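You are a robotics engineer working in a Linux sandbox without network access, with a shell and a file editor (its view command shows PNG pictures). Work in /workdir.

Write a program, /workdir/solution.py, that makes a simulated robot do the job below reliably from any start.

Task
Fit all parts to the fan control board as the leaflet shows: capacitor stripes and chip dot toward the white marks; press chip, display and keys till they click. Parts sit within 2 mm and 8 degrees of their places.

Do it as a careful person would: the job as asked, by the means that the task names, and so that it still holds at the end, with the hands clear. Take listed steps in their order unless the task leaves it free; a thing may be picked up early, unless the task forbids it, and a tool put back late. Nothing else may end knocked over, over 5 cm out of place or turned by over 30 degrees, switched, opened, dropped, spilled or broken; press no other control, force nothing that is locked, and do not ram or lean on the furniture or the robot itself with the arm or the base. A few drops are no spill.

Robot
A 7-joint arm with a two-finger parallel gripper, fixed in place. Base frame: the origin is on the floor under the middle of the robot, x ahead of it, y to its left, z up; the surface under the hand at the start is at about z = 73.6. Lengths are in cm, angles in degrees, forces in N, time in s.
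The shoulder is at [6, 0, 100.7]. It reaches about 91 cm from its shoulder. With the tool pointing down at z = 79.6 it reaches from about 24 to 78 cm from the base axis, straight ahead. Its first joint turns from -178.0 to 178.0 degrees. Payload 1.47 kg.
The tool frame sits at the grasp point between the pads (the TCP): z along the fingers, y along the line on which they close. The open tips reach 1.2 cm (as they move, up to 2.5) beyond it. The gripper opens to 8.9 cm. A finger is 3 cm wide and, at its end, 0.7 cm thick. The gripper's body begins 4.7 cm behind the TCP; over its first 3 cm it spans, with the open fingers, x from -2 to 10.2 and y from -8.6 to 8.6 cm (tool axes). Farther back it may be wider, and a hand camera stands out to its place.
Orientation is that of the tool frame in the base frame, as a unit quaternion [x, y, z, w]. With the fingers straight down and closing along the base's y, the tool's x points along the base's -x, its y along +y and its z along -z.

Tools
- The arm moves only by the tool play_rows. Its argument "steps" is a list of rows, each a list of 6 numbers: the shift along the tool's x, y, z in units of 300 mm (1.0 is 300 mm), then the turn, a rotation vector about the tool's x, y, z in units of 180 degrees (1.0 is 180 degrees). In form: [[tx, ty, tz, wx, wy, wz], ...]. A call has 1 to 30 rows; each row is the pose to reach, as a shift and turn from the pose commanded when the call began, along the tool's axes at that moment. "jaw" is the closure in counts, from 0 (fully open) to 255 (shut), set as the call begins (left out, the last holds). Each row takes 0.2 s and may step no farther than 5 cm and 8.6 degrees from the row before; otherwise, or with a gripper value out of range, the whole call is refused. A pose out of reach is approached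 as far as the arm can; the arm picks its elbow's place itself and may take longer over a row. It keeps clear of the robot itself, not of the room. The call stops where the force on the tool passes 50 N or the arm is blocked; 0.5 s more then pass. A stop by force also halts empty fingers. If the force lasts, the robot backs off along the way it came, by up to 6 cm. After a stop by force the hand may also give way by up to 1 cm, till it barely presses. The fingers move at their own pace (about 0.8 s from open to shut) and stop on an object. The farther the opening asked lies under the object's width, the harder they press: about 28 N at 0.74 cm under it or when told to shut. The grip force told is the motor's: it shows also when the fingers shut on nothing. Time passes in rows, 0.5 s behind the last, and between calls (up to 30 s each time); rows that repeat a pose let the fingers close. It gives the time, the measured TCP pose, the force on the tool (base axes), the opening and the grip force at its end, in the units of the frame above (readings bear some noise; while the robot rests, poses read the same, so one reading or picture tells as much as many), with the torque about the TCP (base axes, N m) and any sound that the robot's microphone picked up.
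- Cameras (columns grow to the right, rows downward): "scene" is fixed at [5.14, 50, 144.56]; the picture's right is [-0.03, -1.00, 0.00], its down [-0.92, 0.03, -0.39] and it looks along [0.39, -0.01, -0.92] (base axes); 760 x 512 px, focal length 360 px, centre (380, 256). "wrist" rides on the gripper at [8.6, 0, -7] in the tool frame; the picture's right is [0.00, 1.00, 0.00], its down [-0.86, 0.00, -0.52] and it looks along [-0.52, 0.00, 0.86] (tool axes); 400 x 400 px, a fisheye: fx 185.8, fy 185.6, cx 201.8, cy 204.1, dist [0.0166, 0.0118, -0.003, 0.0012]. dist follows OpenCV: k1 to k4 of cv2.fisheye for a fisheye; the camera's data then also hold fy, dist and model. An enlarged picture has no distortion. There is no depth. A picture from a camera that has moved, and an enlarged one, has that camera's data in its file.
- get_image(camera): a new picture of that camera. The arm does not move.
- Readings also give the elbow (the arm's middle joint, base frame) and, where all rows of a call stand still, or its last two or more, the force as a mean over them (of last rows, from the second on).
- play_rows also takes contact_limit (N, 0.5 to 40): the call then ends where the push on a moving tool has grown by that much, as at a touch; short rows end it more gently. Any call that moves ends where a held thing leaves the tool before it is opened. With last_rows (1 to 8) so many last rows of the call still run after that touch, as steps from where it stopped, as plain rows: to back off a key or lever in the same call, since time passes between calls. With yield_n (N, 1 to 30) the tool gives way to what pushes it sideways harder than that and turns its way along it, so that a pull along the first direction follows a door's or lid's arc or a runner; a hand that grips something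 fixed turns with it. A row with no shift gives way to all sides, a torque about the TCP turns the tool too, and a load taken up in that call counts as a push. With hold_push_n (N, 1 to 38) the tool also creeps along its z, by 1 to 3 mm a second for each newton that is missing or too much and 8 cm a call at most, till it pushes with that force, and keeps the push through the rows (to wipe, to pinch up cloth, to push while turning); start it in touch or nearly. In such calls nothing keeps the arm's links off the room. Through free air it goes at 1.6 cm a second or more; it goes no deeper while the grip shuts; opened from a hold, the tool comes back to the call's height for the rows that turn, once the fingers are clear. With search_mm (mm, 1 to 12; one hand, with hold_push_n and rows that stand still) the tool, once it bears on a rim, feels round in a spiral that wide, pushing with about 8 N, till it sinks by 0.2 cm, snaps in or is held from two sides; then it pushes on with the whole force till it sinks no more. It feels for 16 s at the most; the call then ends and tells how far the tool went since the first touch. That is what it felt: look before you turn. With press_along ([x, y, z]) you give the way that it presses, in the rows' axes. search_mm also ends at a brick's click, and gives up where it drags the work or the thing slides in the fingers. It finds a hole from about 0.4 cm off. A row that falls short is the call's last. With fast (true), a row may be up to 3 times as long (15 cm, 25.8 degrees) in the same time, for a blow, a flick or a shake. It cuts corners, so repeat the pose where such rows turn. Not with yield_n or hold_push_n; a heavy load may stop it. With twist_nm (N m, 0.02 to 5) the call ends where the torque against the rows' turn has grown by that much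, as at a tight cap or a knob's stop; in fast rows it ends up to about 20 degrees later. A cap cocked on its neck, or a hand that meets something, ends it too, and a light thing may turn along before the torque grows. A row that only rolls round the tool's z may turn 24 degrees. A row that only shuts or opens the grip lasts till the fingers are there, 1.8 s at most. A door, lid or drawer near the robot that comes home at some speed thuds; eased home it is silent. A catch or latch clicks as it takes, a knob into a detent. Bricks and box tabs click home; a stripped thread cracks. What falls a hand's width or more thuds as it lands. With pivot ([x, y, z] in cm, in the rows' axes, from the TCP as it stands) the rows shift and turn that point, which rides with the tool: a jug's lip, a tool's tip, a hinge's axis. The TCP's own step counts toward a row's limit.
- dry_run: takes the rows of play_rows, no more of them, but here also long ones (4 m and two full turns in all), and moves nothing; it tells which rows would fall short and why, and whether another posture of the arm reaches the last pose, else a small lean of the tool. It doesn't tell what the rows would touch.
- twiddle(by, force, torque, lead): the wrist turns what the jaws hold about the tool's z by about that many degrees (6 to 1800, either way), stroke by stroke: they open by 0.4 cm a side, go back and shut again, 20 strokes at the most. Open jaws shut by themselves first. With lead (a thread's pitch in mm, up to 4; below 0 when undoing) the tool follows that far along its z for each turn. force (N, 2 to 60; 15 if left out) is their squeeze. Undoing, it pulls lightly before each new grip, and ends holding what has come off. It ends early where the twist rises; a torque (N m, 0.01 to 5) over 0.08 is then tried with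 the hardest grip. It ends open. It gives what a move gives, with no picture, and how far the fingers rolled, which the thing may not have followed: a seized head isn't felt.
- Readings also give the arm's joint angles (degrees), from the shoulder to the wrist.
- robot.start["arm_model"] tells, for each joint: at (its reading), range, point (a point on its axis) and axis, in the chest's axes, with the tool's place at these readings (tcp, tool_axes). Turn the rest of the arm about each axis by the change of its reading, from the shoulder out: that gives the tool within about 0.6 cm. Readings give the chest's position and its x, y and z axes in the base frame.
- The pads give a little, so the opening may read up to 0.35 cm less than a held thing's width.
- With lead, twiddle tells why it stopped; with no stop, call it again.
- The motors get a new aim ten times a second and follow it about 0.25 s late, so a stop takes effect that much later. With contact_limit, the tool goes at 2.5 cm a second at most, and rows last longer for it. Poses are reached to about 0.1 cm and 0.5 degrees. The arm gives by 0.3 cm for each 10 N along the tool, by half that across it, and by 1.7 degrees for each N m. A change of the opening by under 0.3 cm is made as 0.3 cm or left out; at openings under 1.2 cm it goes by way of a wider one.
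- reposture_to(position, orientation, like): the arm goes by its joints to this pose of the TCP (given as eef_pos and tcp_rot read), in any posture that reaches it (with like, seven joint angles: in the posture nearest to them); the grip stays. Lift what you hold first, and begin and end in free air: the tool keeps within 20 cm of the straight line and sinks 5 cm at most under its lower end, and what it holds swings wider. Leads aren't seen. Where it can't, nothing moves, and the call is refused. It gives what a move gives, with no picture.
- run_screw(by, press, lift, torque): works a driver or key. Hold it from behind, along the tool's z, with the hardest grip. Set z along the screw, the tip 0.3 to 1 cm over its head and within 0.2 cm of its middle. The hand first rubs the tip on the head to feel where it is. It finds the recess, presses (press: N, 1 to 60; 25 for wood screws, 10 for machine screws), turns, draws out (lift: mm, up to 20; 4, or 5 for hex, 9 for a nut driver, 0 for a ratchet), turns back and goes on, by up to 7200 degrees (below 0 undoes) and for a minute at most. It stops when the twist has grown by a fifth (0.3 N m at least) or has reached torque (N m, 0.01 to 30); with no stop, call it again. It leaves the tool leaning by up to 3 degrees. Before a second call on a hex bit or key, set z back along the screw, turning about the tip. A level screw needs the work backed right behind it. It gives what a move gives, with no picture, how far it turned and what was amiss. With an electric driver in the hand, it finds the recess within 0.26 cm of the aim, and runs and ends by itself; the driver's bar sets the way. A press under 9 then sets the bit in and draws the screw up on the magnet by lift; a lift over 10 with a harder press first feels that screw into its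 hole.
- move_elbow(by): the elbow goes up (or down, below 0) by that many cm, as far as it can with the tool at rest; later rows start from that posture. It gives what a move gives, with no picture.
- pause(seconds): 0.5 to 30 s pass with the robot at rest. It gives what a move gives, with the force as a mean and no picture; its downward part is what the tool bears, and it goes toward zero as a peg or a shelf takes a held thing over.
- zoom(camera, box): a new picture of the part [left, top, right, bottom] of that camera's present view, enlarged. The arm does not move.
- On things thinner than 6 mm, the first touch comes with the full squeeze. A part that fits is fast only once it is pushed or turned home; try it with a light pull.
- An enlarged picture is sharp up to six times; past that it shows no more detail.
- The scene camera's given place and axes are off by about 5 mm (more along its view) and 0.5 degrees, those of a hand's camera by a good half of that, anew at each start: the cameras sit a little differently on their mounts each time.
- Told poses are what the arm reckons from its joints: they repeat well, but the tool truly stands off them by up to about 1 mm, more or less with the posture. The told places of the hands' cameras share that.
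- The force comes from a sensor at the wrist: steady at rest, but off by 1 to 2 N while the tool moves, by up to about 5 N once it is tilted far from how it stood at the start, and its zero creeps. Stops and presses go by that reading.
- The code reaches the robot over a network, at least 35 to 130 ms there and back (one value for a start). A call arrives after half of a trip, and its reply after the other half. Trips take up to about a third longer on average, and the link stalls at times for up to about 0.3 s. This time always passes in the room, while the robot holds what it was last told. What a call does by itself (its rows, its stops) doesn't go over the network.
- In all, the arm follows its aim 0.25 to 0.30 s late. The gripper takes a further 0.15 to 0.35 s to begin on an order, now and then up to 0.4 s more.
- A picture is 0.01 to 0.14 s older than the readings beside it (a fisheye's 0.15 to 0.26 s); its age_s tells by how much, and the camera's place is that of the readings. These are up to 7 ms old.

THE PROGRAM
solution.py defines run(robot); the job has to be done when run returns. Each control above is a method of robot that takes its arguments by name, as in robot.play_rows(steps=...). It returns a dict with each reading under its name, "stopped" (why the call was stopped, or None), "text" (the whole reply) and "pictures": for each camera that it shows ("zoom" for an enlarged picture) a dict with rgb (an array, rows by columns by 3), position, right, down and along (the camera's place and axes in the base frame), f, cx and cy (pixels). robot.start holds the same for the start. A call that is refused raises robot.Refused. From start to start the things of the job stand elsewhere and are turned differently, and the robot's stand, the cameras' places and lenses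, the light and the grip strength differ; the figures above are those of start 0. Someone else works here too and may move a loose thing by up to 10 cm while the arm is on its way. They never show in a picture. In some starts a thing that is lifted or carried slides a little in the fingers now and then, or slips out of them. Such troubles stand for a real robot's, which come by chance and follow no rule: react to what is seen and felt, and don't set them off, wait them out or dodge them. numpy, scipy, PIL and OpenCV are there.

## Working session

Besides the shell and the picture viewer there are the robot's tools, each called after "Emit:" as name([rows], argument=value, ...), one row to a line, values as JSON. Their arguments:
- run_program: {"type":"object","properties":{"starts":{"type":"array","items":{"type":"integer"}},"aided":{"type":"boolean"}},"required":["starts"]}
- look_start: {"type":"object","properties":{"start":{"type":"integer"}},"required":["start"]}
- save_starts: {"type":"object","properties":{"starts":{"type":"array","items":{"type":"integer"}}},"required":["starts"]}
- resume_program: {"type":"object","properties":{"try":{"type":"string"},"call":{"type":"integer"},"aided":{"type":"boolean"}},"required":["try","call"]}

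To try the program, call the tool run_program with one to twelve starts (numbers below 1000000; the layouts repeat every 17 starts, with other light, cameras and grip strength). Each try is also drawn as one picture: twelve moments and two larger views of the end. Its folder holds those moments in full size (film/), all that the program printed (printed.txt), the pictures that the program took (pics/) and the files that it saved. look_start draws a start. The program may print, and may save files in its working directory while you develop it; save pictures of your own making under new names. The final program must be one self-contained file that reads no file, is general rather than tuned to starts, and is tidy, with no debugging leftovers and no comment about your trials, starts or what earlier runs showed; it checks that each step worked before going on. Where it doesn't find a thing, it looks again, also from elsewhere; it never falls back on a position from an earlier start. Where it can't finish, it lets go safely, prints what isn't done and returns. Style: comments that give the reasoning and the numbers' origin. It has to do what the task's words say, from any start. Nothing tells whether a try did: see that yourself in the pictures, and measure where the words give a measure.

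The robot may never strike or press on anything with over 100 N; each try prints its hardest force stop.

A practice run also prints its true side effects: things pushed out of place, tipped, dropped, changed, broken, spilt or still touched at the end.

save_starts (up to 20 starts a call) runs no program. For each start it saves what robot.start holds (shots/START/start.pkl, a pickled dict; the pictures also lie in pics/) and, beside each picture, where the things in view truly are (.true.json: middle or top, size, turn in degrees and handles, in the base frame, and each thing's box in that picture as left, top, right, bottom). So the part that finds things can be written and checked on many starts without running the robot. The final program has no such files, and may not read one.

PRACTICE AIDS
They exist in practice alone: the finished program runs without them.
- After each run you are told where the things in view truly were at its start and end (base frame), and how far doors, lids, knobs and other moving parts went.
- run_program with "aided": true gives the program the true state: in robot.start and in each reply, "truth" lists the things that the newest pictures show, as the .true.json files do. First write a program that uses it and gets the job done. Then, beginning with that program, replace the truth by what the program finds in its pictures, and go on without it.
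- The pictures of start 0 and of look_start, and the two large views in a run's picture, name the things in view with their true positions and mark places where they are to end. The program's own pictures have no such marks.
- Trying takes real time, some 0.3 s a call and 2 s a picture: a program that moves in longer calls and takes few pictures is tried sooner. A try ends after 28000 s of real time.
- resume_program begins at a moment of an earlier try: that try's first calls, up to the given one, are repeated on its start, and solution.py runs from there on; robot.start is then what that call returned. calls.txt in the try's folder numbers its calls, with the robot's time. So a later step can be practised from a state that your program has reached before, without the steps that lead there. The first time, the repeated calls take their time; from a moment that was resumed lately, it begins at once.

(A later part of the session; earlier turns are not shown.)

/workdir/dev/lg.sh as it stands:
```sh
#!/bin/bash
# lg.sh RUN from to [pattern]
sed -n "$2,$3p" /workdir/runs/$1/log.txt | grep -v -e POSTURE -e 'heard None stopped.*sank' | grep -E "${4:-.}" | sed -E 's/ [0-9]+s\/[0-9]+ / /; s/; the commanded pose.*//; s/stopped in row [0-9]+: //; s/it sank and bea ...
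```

```bash
cd /workdir && python3 build.py hook && cat src/30_view.py src/40_fit.py src/45_identify.py
```

```text
2431 lines


# ---------------------------------------------------------------------------
# Pictures
# ---------------------------------------------------------------------------

def camera_pose(picture):
    u, _, v = np.linalg.svd(np.array([picture[k] for k in ("right", "down", "along")]).T)
    return pose(picture["position"], u @ v)


def to_pixels(lens, p):
    """Camera-frame points to array indices (the told centres count from the corner)."""
    if lens.get("model") == "fisheye":
        radius = np.hypot(p[..., 0], p[..., 1]) + 1e-9
        angle = np.arctan2(radius, p[..., 2])
        gain = angle * np.polyval([*lens["dist"][::-1], 1], angle ** 2) / radius
    else:
        gain = 1 / np.maximum(p[..., 2], 1e-3)
    return (p[..., :2] * gain[..., None] * [lens["f"], lens.get("fy", lens["f"])]
            + [lens["cx"] - 0.5, lens["cy"] - 0.5])


def sample(image, pixels):
    """Bilinear samples at a two-dimensional array of pixel places."""
    return cv2.remap(image, pixels.astype(np.float32), None, cv2.INTER_LINEAR,
                     borderMode=cv2.BORDER_REPLICATE)


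def blur(image, sigma):
    return cv2.GaussianBlur(image, (0, 0), sigma)


def tones(rgb):
    """Log brightness, log red/green and log blue/green: shade changes only the first."""
    r, g, b = np.moveaxis(np.log(np.asarray(rgb, np.float32) + 12), -1, 0)
    return np.stack([(r + g + b) / 3, r - g, b - g], -1)


class View:
    """A white-balanced picture, its camera, and the hand that blocks part of it."""

    # Brightness and two colour differences; the latter weigh more, as shadows lack them.
    OPPONENT = np.array([[0.33, 0.34, 0.33], [1.0, -1.0, 0.0], [-0.4, -0.4, 0.8]], np.float32)

    def __init__(self, rgb, lens, camera, hand, valid=None):
        self.rgb, self.lens, self.hand = rgb, lens, hand
        self.valid = np.ones(rgb.shape[:2], bool) if valid is None else valid
        self.set_camera(camera)

    def set_camera(self, camera):
        self.camera, self.eye, self.inverse = camera, camera[:3, 3], inv(camera)

    def project(self, points):
        return to_pixels(self.lens, apply(self.inverse, points))

    def rays(self, pixels):
        flat = (np.asarray(pixels) + 0.5 - [self.lens["cx"], self.lens["cy"]]) / self.lens["f"]
        return flat @ self.camera[:3, :2].T + self.camera[:3, 2]

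    def on_plane(self, pixels, height):
        rays = self.rays(pixels)
        return self.eye + rays * (height - self.eye[2]) / rays[..., 2:]

    def scale(self, point):
        """Pixels per cm at a point."""
        return self.lens["f"] / max(apply(self.inverse, point)[2], 1.0)

    def shows(self, points, others=None):
        """Which points lie in the picture, clear of the hand and of other bodies."""
        rows, columns = self.valid.shape
        u, v = np.round(np.clip(self.project(points), -1, 9999)).astype(int).T
        seen = (u > 1) & (v > 1) & (u < columns - 2) & (v < rows - 2)
        seen[seen] = self.valid[v[seen], u[seen]]
        for bodies, grow in ((self.hand, 0.0), (others, -0.04)):
            if bodies is not None and bodies.count and seen.any():
                seen[seen] = ~bodies.hide(self.eye, points[seen], grow)
        return seen

    @cached_property
    def open(self):
        """The pixels that look past the hand, the picture's border left out."""
        n = len(self.rgb)
        points = self.eye + 30 * self.rays(grid(range(2, n, 4), range(2, n, 4))[:, ::-1])
        free = ~self.hand.hide(self.eye, points, 0.3).reshape(n // 4, -1)
        return ndimage.binary_erosion(np.kron(free, np.ones((4, 4))), iterations=2)

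    def from_above(self, centre, half, scale):
        """The same picture as if the camera had looked straight down.

        A square of the level plane through the centre fills it at the given pixels
        per cm, so a thing that slides on that plane only shifts in the picture.
        """
        n = 2 * round(half * scale) + 1
        offset = (self.eye - centre) * scale
        lens = {"f": offset[2], "cx": n / 2 + offset[0], "cy": n / 2 - offset[1]}
        flat = View(np.zeros((n, n, 3)), lens, pose(self.eye, rot([180, 0, 0])), None)
        points = flat.on_plane(grid(range(n), range(n))[:, ::-1], centre[2])
        shrink = self.lens["f"] / norm(self.eye - centre) / scale
        source = blur(self.rgb, 0.4 * shrink) if shrink > 1.3 else self.rgb
        flat.rgb = sample(source, self.project(points).reshape(n, n, 2))
        coarse = points.reshape(n, n, 3)[1::3, 1::3]
        seen = self.shows(coarse.reshape(-1, 3)).reshape(coarse.shape[:2]).astype(np.uint8)
        flat.valid = cv2.erode(cv2.resize(seen, (n, n)), np.ones((5, 5))) > 0
        return flat

    @cached_property
    def brightness(self):
        return np.median(tones(self.rgb[self.open][::7])[:, 0]) if self.open.any() else 5.0

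    def tones_at(self, points):
        return tones(sample(self.rgb, self.project(points)[None])[0]) - [self.brightness, 0, 0]

    @cached_property
    def slopes(self):
        """Entries xx, xy and yy of the colour gradient's outer product."""
        image = blur(self.rgb @ self.OPPONENT.T, 0.8)
        dx, dy = (cv2.Scharr(image, cv2.CV_32F, *way, scale=1 / 32) for way in ((1, 0), (0, 1)))
        return np.stack([(dx * dx).sum(2), (dx * dy).sum(2), (dy * dy).sum(2)], -1)

    @cached_property
    def grain(self):
        """The gradient that noise and plain texture give."""
        strength = np.sqrt(self.slopes[..., 0] + self.slopes[..., 2])[self.valid]
        return max(np.percentile(strength, 40), 0.4) if strength.size else 1.0

    def slope_across(self, pixels, normals):
        """Gradient along each row's normal, less what belongs to edges that run otherwise."""
        xx, xy, yy = np.moveaxis(sample(self.slopes, pixels), -1, 0)
        nx, ny = normals.T[:, :, None]
        across = np.maximum(xx * nx * nx + 2 * xy * nx * ny + yy * ny * ny, 0)
        return np.sqrt(across) * (across / (xx + yy + 1e-6)) ** 2


# ---------------------------------------------------------------------------
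# Fitting shapes to pictures
# ---------------------------------------------------------------------------

def trace_edges(view, points, tangents, reach):
    """Look across each expected edge for a real one, mostly within reach (cm).

    Gives the normals in the picture, the offsets along them in pixels, and how
    clear each edge is (0 to 1).
    """
    pixels = view.project(points)
    normals = unit(view.project(points + 0.01 * tangents) - pixels) @ [[0, 1], [-1, 0]]
    sigma = max(reach * view.scale(points[0]), 1.0)
    steps = np.arange(-np.ceil(2.5 * sigma), np.ceil(2.5 * sigma) + 1)
    slope = view.slope_across(pixels[:, None] + steps[:, None] * normals[:, None], normals)
    clear = slope ** 2 / (slope ** 2 + (2.5 * view.grain) ** 2)
    peak = (slope[:, 1:-1] >= slope[:, :-2]) & (slope[:, 1:-1] > slope[:, 2:])
    best = (peak * (clear * np.exp(-0.5 * (steps / sigma) ** 2))[:, 1:-1]).argmax(1)
    rows = np.arange(len(points))
    a, b, c = (slope[rows, best + k] for k in range(3))
    offsets = steps[best + 1] + np.clip((c - a) / (2 * (2 * b - a - c) + 1e-6), -0.5, 0.5)
    return normals, offsets, clear[rows, best + 1] * peak[rows, best], sigma


def seen_edges(shape, X, views, others, pins_only=False):
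    for view in views:
        points, tangents = shape.edges(X, view.eye, pins_only)
        seen = view.shows(points, others)
        if seen.sum() > 2:
            yield view, points[seen], tangents[seen]


def edge_support(shape, X, views, others=None, pins_only=False):
    """For each edge point that should be visible: how well the pictures bear it out."""
    found = [np.zeros(0)]
    for view, points, tangents in seen_edges(shape, X, views, others, pins_only):
        _, offsets, clear, sigma = trace_edges(view, points, tangents, 0.27 * shape.pitch)
        found.append(clear * np.exp(-0.5 * (offsets / sigma) ** 2))
    return np.concatenate(found)


def refine(shape, X, views, slack, axes=np.eye(3), others=None, reach=0.1):
    """Pull a pose onto the edges in the pictures.

    slack: how far the pose may plausibly be off, as three shifts and three turns
    about the given axes.
    """
    slack, total = np.r_[slack[:3], np.radians(slack[3:])], np.zeros(6)
    for reach in np.geomspace(reach, 0.2 * shape.pitch, 7):
        middle = apply(X, shape.middle)
        rows = []
        for view, points, tangents in seen_edges(shape, X, views, others):
            normals, offsets, clear, sigma = trace_edges(view, points, tangents, reach)
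            moved = view.project(points + 0.01 * np.eye(3)[:, None]) - view.project(points)
            push = (moved * normals).sum(2).T / 0.01
            lever = np.cross(points - middle, push)
            if shape.round:
                lever -= np.outer(lever @ X[:3, 2], X[:3, 2])  # edges tell little of its roll
            rows.append(np.c_[np.c_[push @ axes, lever @ axes, offsets] / sigma, clear])
        if not rows:
            break
        rows = np.vstack(rows)
        slopes, offsets, clear = rows[:, :6], rows[:, 6], rows[:, 7]
        step = np.zeros(6)
        for _ in range(4):
            weighted = slopes.T * clear / (1 + 2 * (offsets - slopes @ step) ** 2)
            step = np.linalg.solve(weighted @ slopes + np.diag(slack ** -2.0),
                                   weighted @ offsets - total / slack ** 2)
        total += step
        X = pose(middle + axes @ step[:3], rot(np.degrees(axes @ step[3:]))) @ pose(-middle) @ X
    return X


# ---------------------------------------------------------------------------
# Telling which part lies somewhere, and how
# ---------------------------------------------------------------------------

# Each colour's tones (brightness against the picture's median) and their spreads.
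COLOURS = {
    "black": ((-1.0, 0.02, 0.02), (0.35, 0.06, 0.10)),
    "iron": ((-0.7, 0.05, -0.03), (0.40, 0.10, 0.13)),
    "grey": ((-0.4, -0.01, 0.07), (0.33, 0.05, 0.07)),
    "glass": ((-0.4, 0.03, 0.05), (0.60, 0.06, 0.07)),
    "metal": ((-0.35, 0.01, -0.01), (0.50, 0.06, 0.08)),
    "silver": ((0.15, 0.0, 0.04), (0.30, 0.06, 0.08)),
    "white": ((0.1, 0.05, -0.03), (0.35, 0.08, 0.07)),
    "red": ((-0.7, 0.95, 0.02), (0.35, 0.25, 0.20)),
    "copper": ((-1.15, 0.76, -0.5), (0.40, 0.22, 0.32)),
    "brown": ((-1.05, 0.27, -0.1), (0.35, 0.11, 0.13)),
    "yellow": ((-0.35, 0.15, -0.88), (0.40, 0.09, 0.30)),
    "green": ((-0.75, -0.53, -0.36), (0.35, 0.20, 0.15)),
    "blue": ((-0.45, -0.36, 0.52), (0.40, 0.20, 0.15)),
    "purple": ((-0.75, 0.35, 0.45), (0.35, 0.15, 0.18)),
}
SURE, LIKELY = 0.48, 0.36  # parts score over 0.5; knots, print and folds of cloth under 0.35
Match = namedtuple("Match", "score shape pose roll_known", defaults=[False])


def likeness(found, colours):
    """From 1 where tones are those of the named colours, to 0."""
    mean, spread = np.array([COLOURS[name] for name in colours]).transpose(1, 0, 2)
    return 1 / (1 + ((((found - mean) / spread) ** 2).sum(-1) / 5) ** 3)


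def colour_support(shape, X, views, others):
    found = [np.zeros(1)]
    for view in views:
        points, colours = shape.skin(X, view.eye)
        seen = view.shows(points, others)
        if seen.any():
            found.append(likeness(view.tones_at(points[seen]), colours[seen]))
    return np.concatenate(found).mean()


def print_support(shape, X, views, others):
    """How well the shades on the part agree with its marks: summed correlations."""
    score = 0.0
    for view, (points, shades) in product(views, shape.prints):
        seen = (view.shows(apply(X, points), others)
                & ~shape.bodies.hide(apply(inv(X), view.eye), points, -0.02))
        if seen.sum() > 10:
            found = view.tones_at(apply(X, points[seen]))[:, 0]
            expected = shades[seen] - shades[seen].mean()
            # The 0.1 keeps mere shading from counting as a mark.
            score += np.mean(found * expected) / (shades.std() * np.hypot(found.std(), 0.1))
    return score


def pin_support(shape, X, views, others):
    """Above zero if the pins show where they should, below if they are missing there."""
    if not shape.pins:
        return 0.0
    return (edge_support(shape, X, views, others, pins_only=True) - 0.2).sum() / 6


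def mean_support(shape, X, views, others):
    support = edge_support(shape, X, views, others)
    return support.sum() / (len(support) + 5)


def aligned(shape, X, views, others):
    """The views, each shifted to fit the part: the arm's told poses are off by up to 0.1 cm."""
    views = [copy(view) for view in views]
    for view in views:
        sight = rot(swing(UP, X[:3, 3] - view.eye + 1e-3))
        Y = refine(shape, X, [view], [0.1, 0.1, 0.001, 0.01, 0.01, 0.01], sight, others, 0.07)
        view.set_camera(pose((X - Y)[:3, 3]) @ view.camera)
    return views


def best_roll(shape, X, views, others, rolls):
    """The turn about the part's axis that pins and marks speak for most, and all merits."""
    merits = np.array([2 * np.tanh(pin_support(shape, X @ spin(roll), views, others) / 2)
                       + 2 * print_support(shape, X @ spin(roll), views, others) for roll in rolls])
    return X @ spin(rolls[merits.argmax()]), merits


def way_round(shape, X, views, others, hard_floor):
    """The likeliest of the poses that have the same outline, and whether its roll is sure."""
    if shape.round and 0.3 < X[2, 2] < 0.95:
        # Tipped, it stands on its rim and both pins.
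        return X @ spin(heading(X[2]) + 90), True
    rolls = np.arange(0, max(shape.period, 1), 8 if shape.round else 180)
    flips = [pose(), pose(2 * shape.middle, turns(0, 180))][:1 + shape.reversible]
    flips = [flip for flip in flips if apply(X @ flip, UP * shape.foot)[2] > hard_floor - 0.25] or flips
    X, merits = max((best_roll(shape, X @ flip, views, others, rolls) for flip in flips),
                    key=lambda entry: entry[1].max() + 0.1 * entry[0][2, 2])
    if shape.round and shape.period:
        X = best_roll(shape, X, views, others, np.arange(-6, 7, 1.5))[0]
    return X, not shape.pins or len(rolls) == 1 or np.ptp(merits) > 0.3


def stances(shape, on_foam):
    """One rest for each way of lying that looks different; in foam the pins may be sunk."""
    found = {}
    for X, _ in [(pose(), 90)] * bool(on_foam) + shape.rests:
        key = np.round([X[2, 2], X[2, 3] / 2, abs(X[2, 0]) * (not shape.round)], 1)
        found.setdefault(tuple(key), X)
    return list(found.values())


class Search:
    """Slides a part's edges over views of a patch, at every yaw."""

    SCALE = 12  # pixels per cm

    def __init__(self, views, cells):
        """cells: points on the ground; the part's middle lies over one of them, or nearly."""
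        self.centre = cells.mean(0) + 0.8 * UP
        reach = min(np.abs(cells - self.centre)[:, :2].max() + 0.4, 5.0)
        self.steps = round(reach * self.SCALE)
        steps = np.arange(-self.steps, self.steps + 1) / self.SCALE
        self.shifts = grid(-steps, steps, [0])[:, [1, 0, 2]]
        self.allowed = norm((self.centre + self.shifts[:, None] - cells)[..., :2], axis=2).min(1) < 0.4
        self.tones = np.array([view.tones_at(self.centre + self.shifts[self.allowed])
                               for view in views])
        self.flats = [view.from_above(self.centre, reach + 3.5, self.SCALE) for view in views]
        self.windows = []
        for flat in self.flats:
            n = len(flat.valid)
            pixels = grid(range(n), range(n))[:, ::-1].reshape(n, n, 2)
            slopes = np.array([flat.slope_across(pixels, np.tile(normal[:2], (n, 1)))
                               for normal in ring(np.arange(8) * 22.5)], np.float32) ** 2
            maps = [blur(m * flat.valid, 0.7) for m in slopes / (slopes + (4 * flat.grain) ** 2)]
            self.windows.append(np.lib.stride_tricks.sliding_window_view(
                np.array(maps), [len(steps)] * 2, (1, 2)))

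    def may_be(self, shape):
        """Whether 0.15 square cm of the patch have the colour of the part's bulk."""
        colour = max(shape.solids, key=lambda solid: solid.half.prod()).colour
        return (likeness(self.tones, [colour]) > 0.6).sum(1).mean() > 0.15 * self.SCALE ** 2

    def slide(self, shape, X):
        total = count = 0
        for flat, windows in zip(self.flats, self.windows):
            points, tangents = shape.edges(X, flat.eye)
            points, tangents = (a[::len(a) // 100 + 1] for a in (points, tangents))
            pixels = flat.project(points)
            ways = heading((flat.project(points + 0.01 * tangents) - pixels).T)
            u, v = np.clip(np.round(pixels).astype(int) - self.steps, 0, windows.shape[1] - 1).T
            total = total + windows[np.round(ways / 22.5 + 4).astype(int) % 8, v, u].sum(0)
            count += len(points)
        scores = total.ravel() * self.allowed / count
        return Match(scores.max(), shape, pose(self.shifts[scores.argmax()]) @ X)

    def matches(self, shape, floor, on_foam):
        """The best rough pose for each of the part's stances."""
        for stance in stances(shape, on_foam):
            span = 360 if abs(stance[2, 2]) < 0.99 else 1 if shape.round else 180
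            tried = []
            for yaw in range(0, span, 9):
                X = spin(yaw) @ stance
                X[:3, 3] += [*(self.centre - apply(X, shape.middle))[:2], floor]
                tried.append(self.slide(shape, X))
            yield max(tried, key=lambda match: match.score)


def fit_lying(shape, X, views, others):
    """A part's exact pose; it may lean on something or hang in the foam, if that fits better."""
    X = refine(shape, X, views, [0.3, 0.3, 0.1, 0.01, 0.01, 8], others=others)
    free = refine(shape, X, views, [0.3, 0.3, 0.3, 10, 10, 8], others=others, reach=0.15)
    better = mean_support(shape, free, views, others) > 1.1 * mean_support(shape, X, views, others)
    return free if better and angle_between(free[2, :3], X[2, :3]) > 3 else X


def rate(shape, X, views, others):
    return mean_support(shape, X, views, others) * colour_support(shape, X, views, others) ** 0.5


def identify(views, cells, floors, others, shapes):
    """The part that a patch most likely is. floors: heights, each with whether it is foam."""
    search = Search(views, cells)
    rough = [(match, floor - 9 * on_foam) for shape in filter(search.may_be, shapes)
             for floor, on_foam in floors for match in search.matches(shape, floor, on_foam)]
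    rough.sort(key=lambda entry: -entry[0].score * colour_support(*entry[0][1:3], views, others) ** 0.5)
    found = [Match(0.0, None, None)]
    for match, hard_floor in rough[:5]:
        shape, X = match.shape, fit_lying(match.shape, match.pose, views, others)
        X, sure = way_round(shape, X, aligned(shape, X, views, others), others, hard_floor)
        X = fit_lying(shape, X, views, others)
        score = rate(shape, X, aligned(shape, X, views, others), others)
        found.append(Match(score * (0.9 if X[2, 2] < -0.9 else 1), shape, X, sure))  # seldom upside down
    return max(found, key=lambda match: match.score)
```

Emit:
run_program(starts=[1,2], aided=true)

```text
start 1: the program ran to its end; ended at 3067 s after 2221 calls; force stops 0; side effects: none; picture: runs/020_start1/film.png
truly, at the start (base frame, cm): fan control board middle [35.9, 45.8, 77.0], turned -45.0 degrees; round buzzer middle [25.9, 76.7, 75.7], turned 140.0 degrees; terminal strip middle [10.7, 65.9, 76.9], turned -43.0 degrees; blue relay middle [14.4, 69.8, 76.9], turned -43.0 degrees; blue relay middle [18.3, 66.2, 76.9], turned -43.0 degrees; blue relay middle [22.1, 62.6, 76.9], turned -43.0 degrees; small purple capacitor middle [56.7, 30.6, 77.1], turned 137.0 degrees; small purple capacitor middle [60.6, 27.0, 77.1], turned -43.0 degrees; tall brown capacitor middle [33.7, 30.9, 75.8], turned -14.0 degrees; tall brown capacitor middle [52.8, 34.2, 77.4], turned 137.0 degrees; yellow filter capacitor middle [-1.9, 62.2, 75.5], turned 1.0 degrees; copper choke middle [32.0, 65.8, 75.7], turned -131.0 degrees; finned board cooler middle [26.9, 25.2, 75.8], turned 154.0 degrees; grey motor capacitor middle [49.6, 48.3, 75.7], turned -113.0 degrees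; small transformer middle [4.3, 70.7, 76.6], turned 164.0 degrees; long chip middle [18.5, 58.6, 76.4], turned -43.0 degrees
truly, at the end (base frame, cm): fan control board middle [35.9, 45.7, 77.0], turned -45.0 degrees; round buzzer middle [32.5, 44.0, 78.5], turned -45.0 degrees; terminal strip middle [31.2, 55.6, 78.7], turned -45.0 degrees; blue relay middle [33.5, 48.1, 78.7], turned -45.0 degrees; blue relay middle [31.1, 50.5, 78.7], turned -45.0 degrees; blue relay middle [28.6, 53.0, 78.7], turned -45.0 degrees; small purple capacitor middle [40.9, 40.7, 78.9], turned -45.0 degrees; small purple capacitor middle [43.1, 38.5, 78.9], turned -45.0 degrees; tall brown capacitor middle [35.9, 45.4, 79.2], turned -45.0 degrees; tall brown capacitor middle [38.4, 42.9, 79.2], turned -45.0 degrees; yellow filter capacitor middle [34.0, 52.7, 78.9], turned 135.0 degrees; copper choke middle [36.5, 50.2, 78.9], turned 132.0 degrees; finned board cooler middle [42.5, 44.2, 79.2], turned -45.0 degrees; grey motor capacitor middle [45.7, 41.1, 79.1], turned 135.0 degrees; small transformer middle [39.4, 47.4, 79.3], turned -45.0 degrees; long chip middle [29.5, 47.0, 78.7], turned -45.0 degrees
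red key: the red key does not go in
red key: the red key does not go in
red key: the red key does not go in
red key: the red key does not go in

start 2: the program ran to its end; ended at 2128 s after 1526 calls; force stops 0; side effects: none; picture: runs/020_start2/film.png
truly, at the start (base frame, cm): fan control board middle [50.9, 11.1, 75.4], turned -80.0 degrees; round buzzer middle [55.7, 50.9, 74.2], turned -30.0 degrees; terminal strip middle [45.5, 42.7, 75.3], turned -87.0 degrees; blue relay middle [50.9, 43.0, 75.4], turned -87.0 degrees; blue relay middle [51.2, 37.7, 75.4], turned -87.0 degrees; blue relay middle [51.5, 32.4, 75.4], turned -87.0 degrees; small purple capacitor middle [54.0, -14.6, 75.6], turned 93.0 degrees; tall brown capacitor middle [74.0, -16.5, 74.3], turned -13.0 degrees; tall brown capacitor middle [53.7, -9.3, 75.9], turned 93.0 degrees; yellow filter capacitor middle [33.8, 47.1, 74.0], turned 116.0 degrees; copper choke middle [53.3, 56.7, 74.2], turned 15.0 degrees; finned board cooler middle [33.2, -11.4, 74.2], turned -113.0 degrees; grey motor capacitor middle [65.4, -32.2, 74.1], turned -49.0 degrees; small transformer middle [45.7, 51.3, 75.1], turned 76.0 degrees; long chip middle [46.1, 32.1, 74.9], turned -87.0 degrees; two-digit display middle [45.8, 37.4, 75.1], turned -87.0 degrees
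truly, at the end (base frame, cm): fan control board middle [50.9, 11.1, 75.4], turned -79.0 degrees; round buzzer middle [47.1, 11.6, 77.0], turned -80.0 degrees; terminal strip middle [52.5, 21.9, 77.1], turned 101.0 degrees; blue relay middle [50.3, 14.4, 77.2], turned -80.0 degrees; blue relay middle [49.6, 17.8, 77.2], turned -79.0 degrees; blue relay middle [49.0, 21.3, 77.2], turned -80.0 degrees; small purple capacitor middle [52.2, 4.2, 77.4], turned -77.0 degrees; small purple capacitor middle [52.8, 1.1, 77.4], turned -78.0 degrees; tall brown capacitor middle [50.7, 10.8, 77.7], turned -79.0 degrees; tall brown capacitor middle [51.4, 7.4, 77.7], turned -77.0 degrees; yellow filter capacitor middle [53.2, 18.0, 77.3], turned -79.0 degrees; copper choke middle [65.9, 18.7, 74.2], turned 18.0 degrees; finned board cooler middle [55.5, 6.1, 77.6], turned 101.0 degrees; grey motor capacitor middle [56.3, 1.8, 77.6], turned 101.0 degrees; small transformer middle [54.7, 10.5, 77.8], turned -79.0 degrees; long chip middle [46.3, 15.8, 77.2], turned -79.0 degrees
```

```bash
cd /workdir; dev/lg.sh 020_start1 1 2000 '=====|tap|push|eased|top|pressed|seat |PRINT|heard' 150 | awk '/red key \(/{r=1} {if(r&&n++>22&&$0!~/=====/){next} if($0~/terminal/){r=0} print}' | cut -d']' -f2- | head -230
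```

```text
 ===== display (-10.3, -3.6, .45)
 plan r63 t0 -> seat c1.0 w1.9 lean0/0 tip[-. . .1] y[. 1. .]
 tap [-.02 .39 .55] [-.69 -1.7 6.54]
 tap [-. .02 .27] [-.48 -1.15 3.61]
 eased [-.03 -.01 .27] [.97 .4 2.48]
 seat [-.07 .02 .34] 1.23 .82 T-
 top [.1 -.01 .28]
 play_rows heard snap stopped None
 pressed [.08 .01 .14] [-1.98 -5.72 24.2] True
 seat [-.06 .04 .21] 1.1 .82 T-
 ===== chip (-5.4, -3.6, .45)
 plan r60 t0 -> seat c2.3 w1.4 lean0/0 tip[-. . .1] y[. 1. .]
 tap [-.02 .32 .44] [-.46 -1.13 5.53]
 tap [.03 . .34] [-1.71 -2.59 6.07]
 pushed [.03 .01 .32] [-3.05 -5.12 24.05]
 play_rows heard snap stopped None
 eased [.01 -.16 .01] [1.96 5.29 .17]
 seat [-. .03 .12] .92 .49 T[-.02 -. .02] tilt 0/0 yaw -0
 top [-.01 -. .08]
 pressed [-.01 -. .08] [-.12 -.14 .51] True
 seat [-.01 .03 .11] .83 .53 T[-.02 -. .02] tilt 0/0 yaw -0
 ===== white key (5.1, -3.6, .37)
 plan r56 t0 -> seat c1.3 w1.2 lean0/0 tip[-. -. .2] y[.5 -.87 -.]
 tap [.21 -.39 .39] [-.97 -1.1 5.5]
 tap [-.01 .01 .19] [.02 .02 -.04]
 eased [-. .01 .19] [.06 . -.07]
 seat [.02 .01 .18] 1.64 .65 T-
 top [-.04 .03 .18]
 play_rows heard snap stopped None
 pressed [-.03 .02 .03] [-2.87 -2.94 12.19] True
 seat [.03 .01 .05] 1.48 .68 T-
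 ===== white key (7.8, -3.6, .37)
 plan r55 t0 -> seat c1.4 w1.2 lean0/0 tip[-. -. .2] y[.26 -.97 -.]
 tap [.11 -.38 .35] [-.71 -.7 3.69]
 tap [.01 .02 .09] [-.02 -.85 1.01]
 eased [.01 .03 .09] [.38 -.37 .2]
 seat [.02 -.03 .17] 1.7 .64 T-
 top [.01 -. .17]
 play_rows heard snap stopped None
 pressed [. .01 .07] [-2.51 -3.15 7.98] True
 seat [.01 -.03 .08] 1.55 .64 T-
 ===== white key (10.5, -3.6, .37)
 plan r54 t0 -> seat c1.4 w1.2 lean0/0 tip[-. -. .2] y[.87 -.5 -.]
 tap [.34 -.22 .41] [-1.57 -.54 5.36]
 tap [.01 .01 .15] [.49 .1 -.07]
 eased [.01 .01 .16] [.22 . -.1]
 seat [. -.02 .21] 1.66 .64 T-
 top [.07 .09 .17]
 play_rows heard snap stopped None
 pressed [.07 .09 .03] [-3.21 -2.54 12.1] True
 seat [.01 -.02 .09] 1.76 .65 T-
 ===== red key (2.2, -3.6, .37)
 plan r69 t0 -> seat c1.3 w1.5 lean0/0 tip[-.2 .2 .1] y[.71 .71 .]
 tap [.09 .25 .51] [-.46 -.75 4.94]
 tap [-.06 .05 .48] [-.4 -.83 5.24]
 tap [-.07 . .49] [-.95 -1.25 6.92]
 tap [-.09 .07 .49] [.16 -.74 4.85]
 tap [-.06 .01 .51] [-1.39 -.79 6.86]
 tap [-.05 -.02 .47] [-1.07 -1.77 6.91]
 tap [-.05 -.01 .5] [-.93 -.58 6.55]
 tap [-.02 .02 .49] [-.27 -1.27 6.77]
 tap [.05 .02 .51] [-.67 -.77 5.12]
 tap [-.08 -.07 .51] [-.74 -.92 5.78]
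 tap [-.03 -.1 .5] [-.59 -.68 6.8]
 tap [-.03 -.03 .51] [-.56 -.95 5.24]
 tap [.02 -.08 .49] [-.44 -.38 6.45]
 tap [.09 -.04 .5] [.23 -.64 4.99]
 tap [-.13 .17 .5] [-.7 -.68 6.78]
 eased [.01 .16 .49] [.26 .59 2.39]
 tap [.13 .26 .46] [-.01 -.88 5.05]
 tap [-.05 -. .46] [-.25 -1.21 6.53]
 tap [-.04 -.06 .46] [.13 -.81 5.]
 tap [.03 .06 .46] [.02 -.87 5.05]
 tap [-.01 -.04 .47] [-.66 -.61 6.63]
 ===== terminal strip (-10.3, 3.6, 0)
 plan r66 t0 -> seat c.8 w1.2 lean0/0 tip[-. . .5] y[. -1. -.]
 tap [.08 -.36 .5] [.04 -.49 5.2]
 tap [-.01 -.04 .11] [.17 -.08 .08]
 eased [-.01 -.04 .11] [.09 -.18 .04]
 seat [.01 -.03 .05] 1.0 .69 T[-.05 -.05 .02] tilt 0/0 yaw 180
 top [.06 . -.]
 pressed [.05 -.04 -.02] [-2.47 -5.85 31.24] False
 seat [-.02 -.02 .08] .33 .7 T[.05 -.05 .02] tilt 0/0 yaw 180
 ===== buzzer (-1.2, -3.6, 0)
 plan r79 t31 -> seat c1.7 w1.7 lean26/5 tip[. -.3 .3] y[1. -. .]
 tap [.33 .04 .31] [-.38 -.45 2.74]
 tap [-.04 -.05 .13] [-1.26 -1.08 1.2]
 pushed [.01 -.06 -.13] [-2.77 -2.47 2.69]
 eased [-.02 -.06 -.05] [-.31 -.38 .25]
 seat [-.01 .03 -.05] 2.64 .56 T[.01 -.03 -.03] tilt 0/0 yaw -0
 top [.05 .07 .02]
 pressed [.05 .06 -.01] [-4.17 -7.24 30.95] False
 seat [. -. -.06] 3.79 .59 T[.01 -.03 -.03] tilt 0/0 yaw -0
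 ===== relay (-10.3, 0, 0)
 plan r65 t0 -> seat c.9 w1.6 lean5/5 tip[. . .6] y[. 1. .]
 tap [. .38 .52] [-.04 -1.81 6.53]
 tap [-.04 . .42] [-1.21 -2.44 6.31]
 pushed [-. -.01 .01] [-1.1 -2.36 14.42]
 eased [-.02 -.03 -.] [.99 2.64 5.09]
 seat [-.04 .02 -.02] 1.05 .71 T[.04 .02 -.01] tilt 0/0 yaw -0
 top [.08 .02 .01]
 pressed [.07 . -.02] [-3.47 -8.25 31.75] False
 seat [-.04 .03 -.01] 1.13 .72 T[.04 .02 -.01] tilt 0/0 yaw -0
 ===== relay (-6.8, 0, 0)
 plan r67 t0 -> seat c.9 w1.6 lean0/0 tip[-. . .5] y[. 1. .]
 tap [.03 .35 .53] [.03 -1.65 6.55]
 tap [.01 .02 .45] [-.77 -3.91 6.07]
 pushed [-.01 -.03 .06] [-1.14 -4.84 19.03]
 eased [-.01 -.03 .02] [2.21 3.93 4.99]
 seat [-.02 .03 .03] .82 .7 T[-.05 -.03 -.01] tilt 0/0 yaw -0
 top [.01 .01 .04]
 pressed [-.01 .02 -.01] [-3.41 -6.63 31.06] False
 seat [-. .02 .03] 1.78 .74 T[-.05 -.03 -.01] tilt 1/0 yaw -0
 ===== relay (-3.3, 0, 0)
 plan r70 t0 -> seat c.9 w1.6 lean5/5 tip[-. . .6] y[. 1. .]
 tap [.02 .38 .51] [-.62 -.95 5.98]
 tap [-.04 .07 .49] [-2.03 -3.54 7.27]
 pushed [-.04 -.01 .09] [-2.36 -4.3 19.72]
 eased [-.03 -.01 .06] [1.36 4.03 4.97]
 seat [-.02 .03 .14] .73 .78 T[-.02 .05 .09] tilt 0/0 yaw -0
 top [-.05 -.02 .11]
 pressed [-.07 -.02 -.01] [-3.33 -6.1 31.17] False
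 seat [-.03 .02 .05] 1.42 .8 T[-.02 -.05 -.01] tilt 1/0 yaw -0
 ===== purple capacitor (7.1, 0, 0)
 plan r59 t0 -> seat c1.0 w1.2 lean0/0 tip[-. . .3] y[. 1. .]
 tap [-.03 .38 .5] [-.16 -.84 4.87]
 tap [-.03 -.03 .1] [-.26 -.04 .01]
 eased [-.02 -.04 .1] [-.24 -.02 .02]
 seat [.09 .01 -.08] 3.58 .7 T[.01 -. -.03] tilt 0/0 yaw 1
 top [.01 -.02 .01]
 pressed [.05 .02 -.01] [-5.75 -7.26 30.12] False
 seat [.09 .02 -.01] 3.8 .73 T[.01 -. -.03] tilt 0/0 yaw -0
 ===== purple capacitor (10.2, 0, 0)
 plan r61 t0 -> seat c1.0 w1.2 lean0/0 tip[-. . .3] y[. -1. -.]
 tap [.01 -.2 .5] [-.87 -.1 6.35]
 tap [. .03 .2] [.46 -.43 .12]
 eased [-. .02 .2] [.34 -.12 .16]
 seat [.09 -.01 -.08] 3.48 .7 T[.03 -.04 -.03] tilt 0/0 yaw -0
 top [.01 -.01 -.]
 pressed [.06 .01 -.02] [-4.27 -4.43 31.51] False
 seat [.08 -.02 -.09] 3.33 .67 T[.03 -.04 -.03] tilt 0/0 yaw -0
 ===== brown capacitor (.3, -.2, 0)
 plan r42 t90 -> seat c6.2 w1.6 lean25/65 tip[-. .1 1.9] y[.83 .56 .]
 tap [.24 .23 .65] [-1.33 -2.29 9.]
 tap [-. -.05 .13] [.31 .09 1.04]
 eased [-. -.05 .13] [.25 .26 .61]
 seat [.03 . -.05] 2.27 .63 T[-.01 .01 -.03] tilt 0/0 yaw -2
 top [.03 .02 .02]
 pressed [.04 .02 -.] [-4.24 -5.78 31.1] False
 seat [.1 .06 -.07] 3.55 .67 T[-.01 .01 -.03] tilt 0/0 yaw -0
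 ===== brown capacitor (3.8, -.2, 0)
 plan r58 t0 -> seat c1.0 w1.6 lean0/0 tip[-. . .3] y[. 1. .]
 tap [-.02 .32 .27] [.02 .11 2.5]
 tap [-.04 .14 .29] [.24 -.48 3.47]
 tap [.04 -. .24] [.45 -.37 1.63]
 pushed [.13 -.03 -.19] [1.59 -2.05 1.29]
 eased [.14 .03 -.15] [2.92 -1.14 -.5]
 seat [.07 .07 -.05] 3.2 .55 T[-.02 -.02 -.03] tilt 0/0 yaw -0
 top [.01 .08 -.]
 pressed [-. .07 -.02] [-3.8 -5.62 30.33] False
 seat [.07 .07 -.05] 3.12 .6 T[-.02 -.02 -.03] tilt 0/0 yaw -0
 ===== choke (-2.7, 3.6, 0)
 plan r42 t90 -> seat c5.7 w1.5 lean60/30 tip[.7 -.2 1.1] y[-.28 -.96 -.]
 tap [-.08 -.37 .48] [-.28 -1.45 6.47]
 tap [-.06 .04 .3] [-1.17 -1.5 4.1]
 pushed [.01 -.03 .15] [-.57 -.87 8.53]
 eased [.03 .03 .1] [.66 1.53 2.86]
 seat [-.03 .02 -.03] .26 .4 T[-.01 -.01 .02] tilt 0/0 yaw -3
 top [.04 .02 .03]
 pressed [.02 -.01 .01] [-3.25 -6.93 31.09] False
 seat [-.04 .03 .02] 1.35 .38 T[-.01 -.01 .02] tilt 0/0 yaw -3
 ===== yellow capacitor (-6.3, 3.6, 0)
 plan r43 t90 -> seat c2.4 w1.1 lean65/25 tip[.3 -. 1.] y[-. -1. -.]
 tap [.07 -.41 .49] [-.17 -1.71 6.34]
 tap [-. -. .13] [.09 -.56 -.07]
 eased [-. -. .14] [-.2 -1.02 -.2]
 seat [-.01 -.03 .11] .94 .61 T[-.06 -.02 .02] tilt 0/0 yaw -0
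 top [.05 .09 .02]
 pressed [.06 .1 -.01] [-4.16 -6.91 30.41] False
 seat [-. -.02 .04] 1.11 .63 T[.04 -.02 .02] tilt 0/0 yaw -0
 ===== grey capacitor (10.2, 3.6, 0)
 plan r40 t90 -> seat c2.9 w3.2 lean65/25 tip[. .8 1.5] y[1. -. .]
 tap [.36 .03 .46] [-.69 -1.14 5.75]
 tap [-. .02 .15] [.99 -1.39 .27]
 eased [.01 .01 .15] [.43 -.46 .21]
 seat [-. . .06] .23 .42 T[.09 .01 -.03] tilt 0/0 yaw 180
 top [.04 .02 .03]
 pressed [.03 . .01] [-3.85 -4.36 30.56] False
 seat [.01 .05 .02] .35 .43 T[.09 .01 -.03] tilt 0/0 yaw 180
 ===== cooler (5.8, 3.6, 0)
 plan r33 t90 -> seat c4.9 w2.3 lean35/55 tip[-. .2 2.5] y[-1. -. -.]
 tap [-.32 -.06 .59] [-.23 -1.05 5.69]
 tap [-.02 .03 .17] [-.01 .2 .01]
 eased [-.03 .03 .16] [.01 .18 .02]
 seat [.02 -.03 .05] .52 .7 T[-.02 -.02 .02] tilt 0/0 yaw -179
 top [.04 .07 .02]
 pressed [.02 .04 -.] [-3.83 -4.48 31.92] False
 seat [-.01 -.06 .07] .61 .69 T[-.02 -.02 .02] tilt 0/0 yaw 180
 ===== transformer (1.3, 3.6, 0)
 plan r71 t0 -> seat c.9 w2.6 lean5/5 tip[. . 1.4] y[. 1. .]
 tap [-.01 .44 .49] [.13 -.89 4.7]
 tap [.03 . .12] [-.03 .26 .04]
 eased [.01 . .12] [.1 .18 .05]
 seat [.07 . .12] .47 .5 T[-.02 . -.03] tilt 0/0 yaw -0
 top [.02 . .01]
 pressed [.02 . -.] [-4.4 -6.51 31.16] False
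 seat [.1 .06 .17] .72 .51 T[.08 . -.03] tilt 0/0 yaw -0
```

```bash
cd /workdir && grep '=====\|end$' runs/020_start2/log.txt | cut -c1-60; grep -n '=====' runs/020_start1/log.txt | sed -n '6,7p;20p'; grep -n 'red key' runs/020_start1/log.txt | head -4;  awk '/===== choke/,/===== yellow/' runs/020_start2/log.txt | cut -c1-170
```

```text
[91 80s/103 v49] ===== display (-10.3, -3.6, 0.45)
[355 443s/536 v142] ===== chip (-5.4, -3.6, 0.45)
[406 515s/647 v150] ===== white key (5.1, -3.6, 0.37)
[449 575s/743 v158] ===== white key (7.8, -3.6, 0.37)
[492 638s/847 v166] ===== white key (10.5, -3.6, 0.37)
[535 697s/943 v174] ===== red key (2.2, -3.6, 0.37)
[581 759s/1053 v183] ===== terminal strip (-10.3, 3.6, 0)
[633 834s/1194 v192] ===== buzzer (-1.2, -3.6, 0)
[681 904s/1319 v200] ===== relay (-10.3, 0, 0)
[734 979s/1456 v209] ===== relay (-6.8, 0, 0)
[786 1052s/1623 v218] ===== relay (-3.3, 0, 0)
[838 1126s/1802 v227] ===== purple capacitor (7.1, 0, 0)
[886 1196s/1993 v235] ===== purple capacitor (10.2, 0, 0)
[933 1261s/2200 v243] ===== brown capacitor (0.3, -0.2, 0)
[1053 1441s/2633 v264] ===== brown capacitor (3.8, -0.2, 0)
[1101 1513s/2873 v272] ===== choke (-2.7, 3.6, 0)
[1263 1747s/4047 v292] ===== yellow capacitor (-6.3, 3.6, 0)
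[1343 1869s/4406 v306] ===== grey capacitor (10.2, 3.6, 0)
[1422 1984s/4772 v320] ===== cooler (5.8, 3.6, 0)
[1473 2059s/5105 v328] ===== transformer (1.3, 3.6, 0)
[1521 2128s/5444 v335] end
108:[518 625s/863 v171] ===== red key (2.2, -3.6, 0.37)
360:[1277 1721s/3041 v228] ===== terminal strip (-10.3, 3.6, 0)
610:[2166 2995s/5939 v379] ===== transformer (1.3, 3.6, 0)
15:[179 195s/230 v84]  id [81, 82, 83] [63.71 38.56 74.98] 0.7 red key True T-
108:[518 625s/863 v171] ===== red key (2.2, -3.6, 0.37)
169:[693 874s/1369 v182] PRINT red key: the red key does not go in
171:[710 901s/1405 v186]  id [183, 184, 185] [63.72 38.64 74.98] 0.71 red key True T-
[1101 1513s/2873 v272] ===== choke (-2.7, 3.6, 0)
[1101 1513s/2874 v272]   plan r74 t90 -> t90 [38.65 58.08 74.2 ] c1.7 w1.5 lean10/10 tip[0.  0.3 1.6] y[-0.99  0.1  -0.  ]
[1105 1518s/2879 v273]   confirm [-0.03 -0.02  0.  ] rate 0.76 T[0.03 0.05 0.05] tilt 90/90 yaw 0
[1114 1532s/2897 v274]   load [0.01 0.   0.01] [ 0. -0. -0.] w 1.48 16.3 sup 0.74 T[ 0.05 -0.02  0.02] tilt 90/90 yaw 0
[1117 1536s/2905 v275]   load [0.   0.03 0.01] [ 0. -0. -0.] w 1.48 16.0 sup 0.74 T[0.05 0.03 0.01] tilt 90/90 yaw 0
[1130 1555s/2928 v278]  id [275, 276, 277] [37.83 57.61 73.46] 0.6 choke True T[-0.04  0.04  0.02] tilt 90/90 yaw 0
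[1130 1555s/2929 v278]   plan r66 t90 -> seat c4.8 w1.5 lean60/30 tip[-0.3 -0.7  1. ] y[-0.93  0.36 -0.  ]
[1134 1563s/2936 v279]   confirm [-0.08 -0.02 -0.  ] rate 0.7 T[0.04 0.06 0.02] tilt 90/90 yaw -0
[1143 1576s/2953 v280]   load [-0.04  0.06  0.01] [-0.  0. -0.] w 1.48 16.1 sup 0.8 T[-0.02  0.05 -0.  ] tilt 90/90 yaw -1
[1148 1584s/2967 v281]   board True [-0.01 -0.04 -0.  ] 0.09
[1149 1584s/2968 v282]   load [-0.   -0.02 -0.01] [ 0.  0. -0.] w 1.48 16.7 sup 0.77 T[ 0.05  0.05 -0.04] tilt 1/0 yaw 13
[1152 1588s/2975 v283]   load [0.01 0.02 0.02] [ 0.  0. -0.] w 1.48 16.5 sup 0.78 T[ 0.04  0.06 -0.03] tilt 1/0 yaw 13
[1155 1593s/2995 v283]    tap [-0.25  0.03  0.53] [-0.76  0.16  7.86]
[1158 1598s/3018 v283]    tap [-0.03 -0.03  0.51] [-0.36 -0.78  6.17]
[1161 1602s/3045 v283]    tap [ 0.   -0.02  0.48] [0.2  0.15 6.09]
[1164 1607s/3072 v283]    tap [0.11 0.09 0.53] [-1.54  0.77  8.16]
[1167 1612s/3099 v283]    tap [-0.08 -0.07  0.5 ] [-1.06 -0.92  7.55]
[1170 1616s/3125 v283]    tap [-0.02  0.01  0.46] [-0.34 -0.54  6.1 ]
[1173 1620s/3182 v283]    pushed [-0.08 -0.19  0.38] [ 0.96 -0.85 15.3 ]
[1175 1622s/3202 v284]   load [-0.22 -0.03  0.28] [  1. -14.   0.] w 1.48 16.7 sup 0.81 T[-0.38  0.13 -0.23] tilt 11/14 yaw 14
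[1178 1627s/3240 v284]    tap [-0.    0.04  0.67] [-2.66 -1.41  9.7 ]
[1181 1631s/3269 v284]    tap [ 0.02 -0.22  0.71] [-3.3  -0.73 11.38]
[1184 1636s/3296 v284]    tap [-0.05 -0.03  0.73] [-0.69 -0.67 10.18]
[1187 1640s/3323 v284]    tap [-0.07  0.    0.7 ] [-1.18 -1.84 10.75]
[1190 1645s/3353 v284]    tap [0.03 0.06 0.7 ] [-1.7  -0.1  10.97]
[1193 1649s/3381 v284]    tap [ 0.09 -0.18  0.7 ] [-1.44 -0.26  9.32]
[1196 1654s/3410 v284]    tap [0.04 0.04 0.66] [-1.87 -0.61 11.12]
[1199 1659s/3442 v284]    tap [0.06 0.06 0.67] [-2.7   0.18  9.39]
[1202 1663s/3470 v284]    tap [0.   0.08 0.66] [-2.27  0.08  9.59]
[1203 1664s/3486 v284]    eased [0.01 0.09 0.66] [0.78 0.32 3.34]
[1207 1668s/3497 v285]   board True [ 0.   -0.01 -0.  ] -0.03
[1208 1668s/3497 v286]   load [ 0.49  0.   -0.23] [0. 1. 0.] w 1.48 16.3 sup 0.8 T[ 0.17 -0.01  0.03] tilt 1/1 yaw 13
[1211 1672s/3505 v287]   load [-0.    0.03 -0.  ] [ 0. -0. -0.] w 1.48 16.4 sup 0.79 T[ 0.08  0.06 -0.  ] tilt 2/0 yaw 14
[1214 1677s/3527 v287]    tap [-0.29  0.03  0.47] [-0.99 -0.83  5.64]
[1217 1682s/3553 v287]    tap [ 0.08 -0.05  0.45] [ 0.03 -0.27  5.07]
[1220 1687s/3580 v287]    tap [-0.03  0.03  0.41] [-2.56 -0.42  5.94]
[1223 1691s/3636 v287]    pushed [-0.21 -0.5   0.13] [ 2.59 -0.71 12.77]
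[1225 1692s/3656 v288]   load [ 0.27 -0.01  0.14] [  0. -18.   0.] w 1.48 16.5 sup 0.79 T[0.16 0.04 0.05] tilt 19/18 yaw 10
[1228 1698s/3699 v288]    tap [-0.06 -0.12  0.37] [-0.64  0.41  3.47]
[1233 1705s/3794 v288]    pushed [-0.13 -0.44 -0.09] [-0.99 -0.97 17.97]
[1235 1706s/3815 v289]   load [ 0.14 -0.04  0.35] [-0.  0.  0.] w 1.48 16.8 sup 0.85 T[ 0.23 -0.02  0.29] tilt 1/1 yaw 11
[1236 1708s/3835 v289]    eased [-0.07 -0.1   0.24] [1.55 0.26 6.28]
[1241 1715s/3857 v290]   board False [0. 0. 0.] -0.0
[1242 1715s/3858 v291]    seat [-0.09  0.05 -0.35] 4.39 0.08 T[12.03  4.28 -3.16] tilt 90/0 yaw -83
[1246 1724s/3868 v291]    top [ 0.03 -0.06 -0.37]
[1259 1742s/4035 v291]    pressed [ 0.04 -0.04 -1.89] [-6.3  -1.51 30.4 ] False
[1263 1747s/4047 v292]    seat [-0.02 -0.05 -0.31] 3.03 0.1 T[12.03  4.28 -3.16] tilt 90/0 yaw -83
[1263 1747s/4047 v292] ===== yellow capacitor (-6.3, 3.6, 0)
```

```bash
cd /workdir && cat dev/mont.py dev/common.py; awk '{print $3}' runs/020_start2/calls.txt | sort | uniq -c | sort -rn | head; head -5 runs/020_start2/calls.txt; du -sh runs; df -h . | tail -1
```

```text
import sys,glob,pickle,cv2,numpy as np
def mont(ims,out,cols=3,w=None,labels=None):
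    if w: ims=[cv2.resize(i,(w,int(i.shape[0]*w/i.shape[1])),interpolation=cv2.INTER_AREA if w<i.shape[1] else cv2.INTER_CUBIC) for i in ims]
    H=max(i.shape[0] for i in ims); W=max(i.shape[1] for i in ims)
    rows=(len(ims)+cols-1)//cols
    M=np.zeros((rows*H,cols*W,3),np.uint8)
    for k,i in enumerate(ims):
        i=i.copy()
        if labels:
            cv2.putText(i,labels[k],(3,14),0,0.45,(0,0,0),3); cv2.putText(i,labels[k],(3,14),0,0.45,(255,255,0),1)
        M[k//cols*H:k//cols*H+i.shape[0],k%cols*W:k%cols*W+i.shape[1]]=i
    cv2.imwrite(out,M[:,:,::-1])
if __name__=='__main__':
    cols=int(sys.argv[1]); w=int(sys.argv[2]); fs=sys.argv[3:]
    def rgb(p): return p['rgb'] if 'rgb' in p else cv2.imdecode(np.frombuffer(p['png'],np.uint8),1)
    ims=[rgb(pickle.load(open(f,'rb'))) if f.endswith('pkl') else cv2.imread(f)[:,:,::-1] for f in fs]
    mont(ims,'/workdir/v/a.png',cols,w,[f.split('/')[-1][:-4] for f in fs])
import sys,glob,pickle,time,os,json
os.environ["OMP_NUM_THREADS"]=os.environ["OPENBLAS_NUM_THREADS"]="1"
sys.path.insert(0,'/workdir/dev')
from mont import mont
import numpy as np, cv2
from collections import namedtuple
from functools import cached_property, lru_cache
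from itertools import product
from scipy import ndimage
from scipy.optimize import least_squares
from scipy.spatial import ConvexHull
from scipy.spatial.transform import Rotation
np.set_printoptions(precision=3,suppress=True,linewidth=160)
for _f in sorted(glob.glob('/workdir/src/*.py')): exec(compile(open(_f).read(),_f,'exec'))
def load(f): return pickle.load(open(f,'rb'))
def mkview(p,X=np.eye(4)):
    return View(p['rgb'].astype(np.float32),p,camera_pose(p)@X,Bodies([(p['T'],sum(hand_solids(p['width'])[:2],[]))]))
def draw(v,shape,X,others=None,k=1,im=None,col=(0,255,255)):
    if im is None: im=cv2.resize(np.clip(v.rgb,0,255).astype(np.uint8),None,fx=k,fy=k,interpolation=cv2.INTER_CUBIC)
    P,T=shape.edges(X,v.eye); P=P[v.shows(P,others)]
    for u in v.project(P): cv2.circle(im,tuple(np.round(((u+.5)*k-.5)*16).astype(int).tolist()),10,col,-1,cv2.LINE_AA,4)
    return im
def lv(f):
    p=load(f); p['rgb']=cv2.imdecode(np.frombuffer(p['png'],np.uint8),1)
    v=View(p['rgb']*p['gains'],p,camera_pose(p)@p['error'],Bodies([(p['T'],sum(hand_solids(p['width'])[:2],[]))])); v.n=int(os.path.basename(f)[:3]); v.tool=p['T']; return v
def vn(d,n): return lv(glob.glob(f'{d}/{n:03d}_*.pkl')[0])
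BY={s.name:s for s in PARTS}
def lw(f):
    d=load(f); w=World(d['pads'],d['board'],d['leaflet'],d['table']); w.clutter=[Solid(*s) for s in d['clutter']]; w.fitted=[(BY[s],X) for s,X in d['fitted']]
    w.things=[Thing(a,BY[b],c,e) for a,b,c,e in d['things']]; w.patches=[Patch(*p) for p in d['patches']]
    w.d=d; return w
NM={'round buzzer':BUZZER,'terminal strip':TERMINAL,'blue relay':RELAY,'small purple capacitor':PURPLE,'tall brown capacitor':BROWN,'copper choke':CHOKE,'yellow filter capacitor':YELLOW,'grey motor capacitor':GREY,'finned board cooler':COOLER,'small transformer':TRANSFORMER,'long chip':CHIP,'two-digit display':DISPLAY,'cream key cap':WHITE_KEY,'red key cap':RED_KEY}
from multiprocessing import Pool
cv2.setNumThreads(1)
def u8(a): return np.clip(a,0,255).astype(np.uint8)
   1521 s
1 0.1 s get_image
2 3.9 s reposture_to
3 5.2 s pause
4 5.2 s zoom
5 7.0 s reposture_to
2.6G	runs
/dev/vda        252G  4.0G   78G   5% /
```

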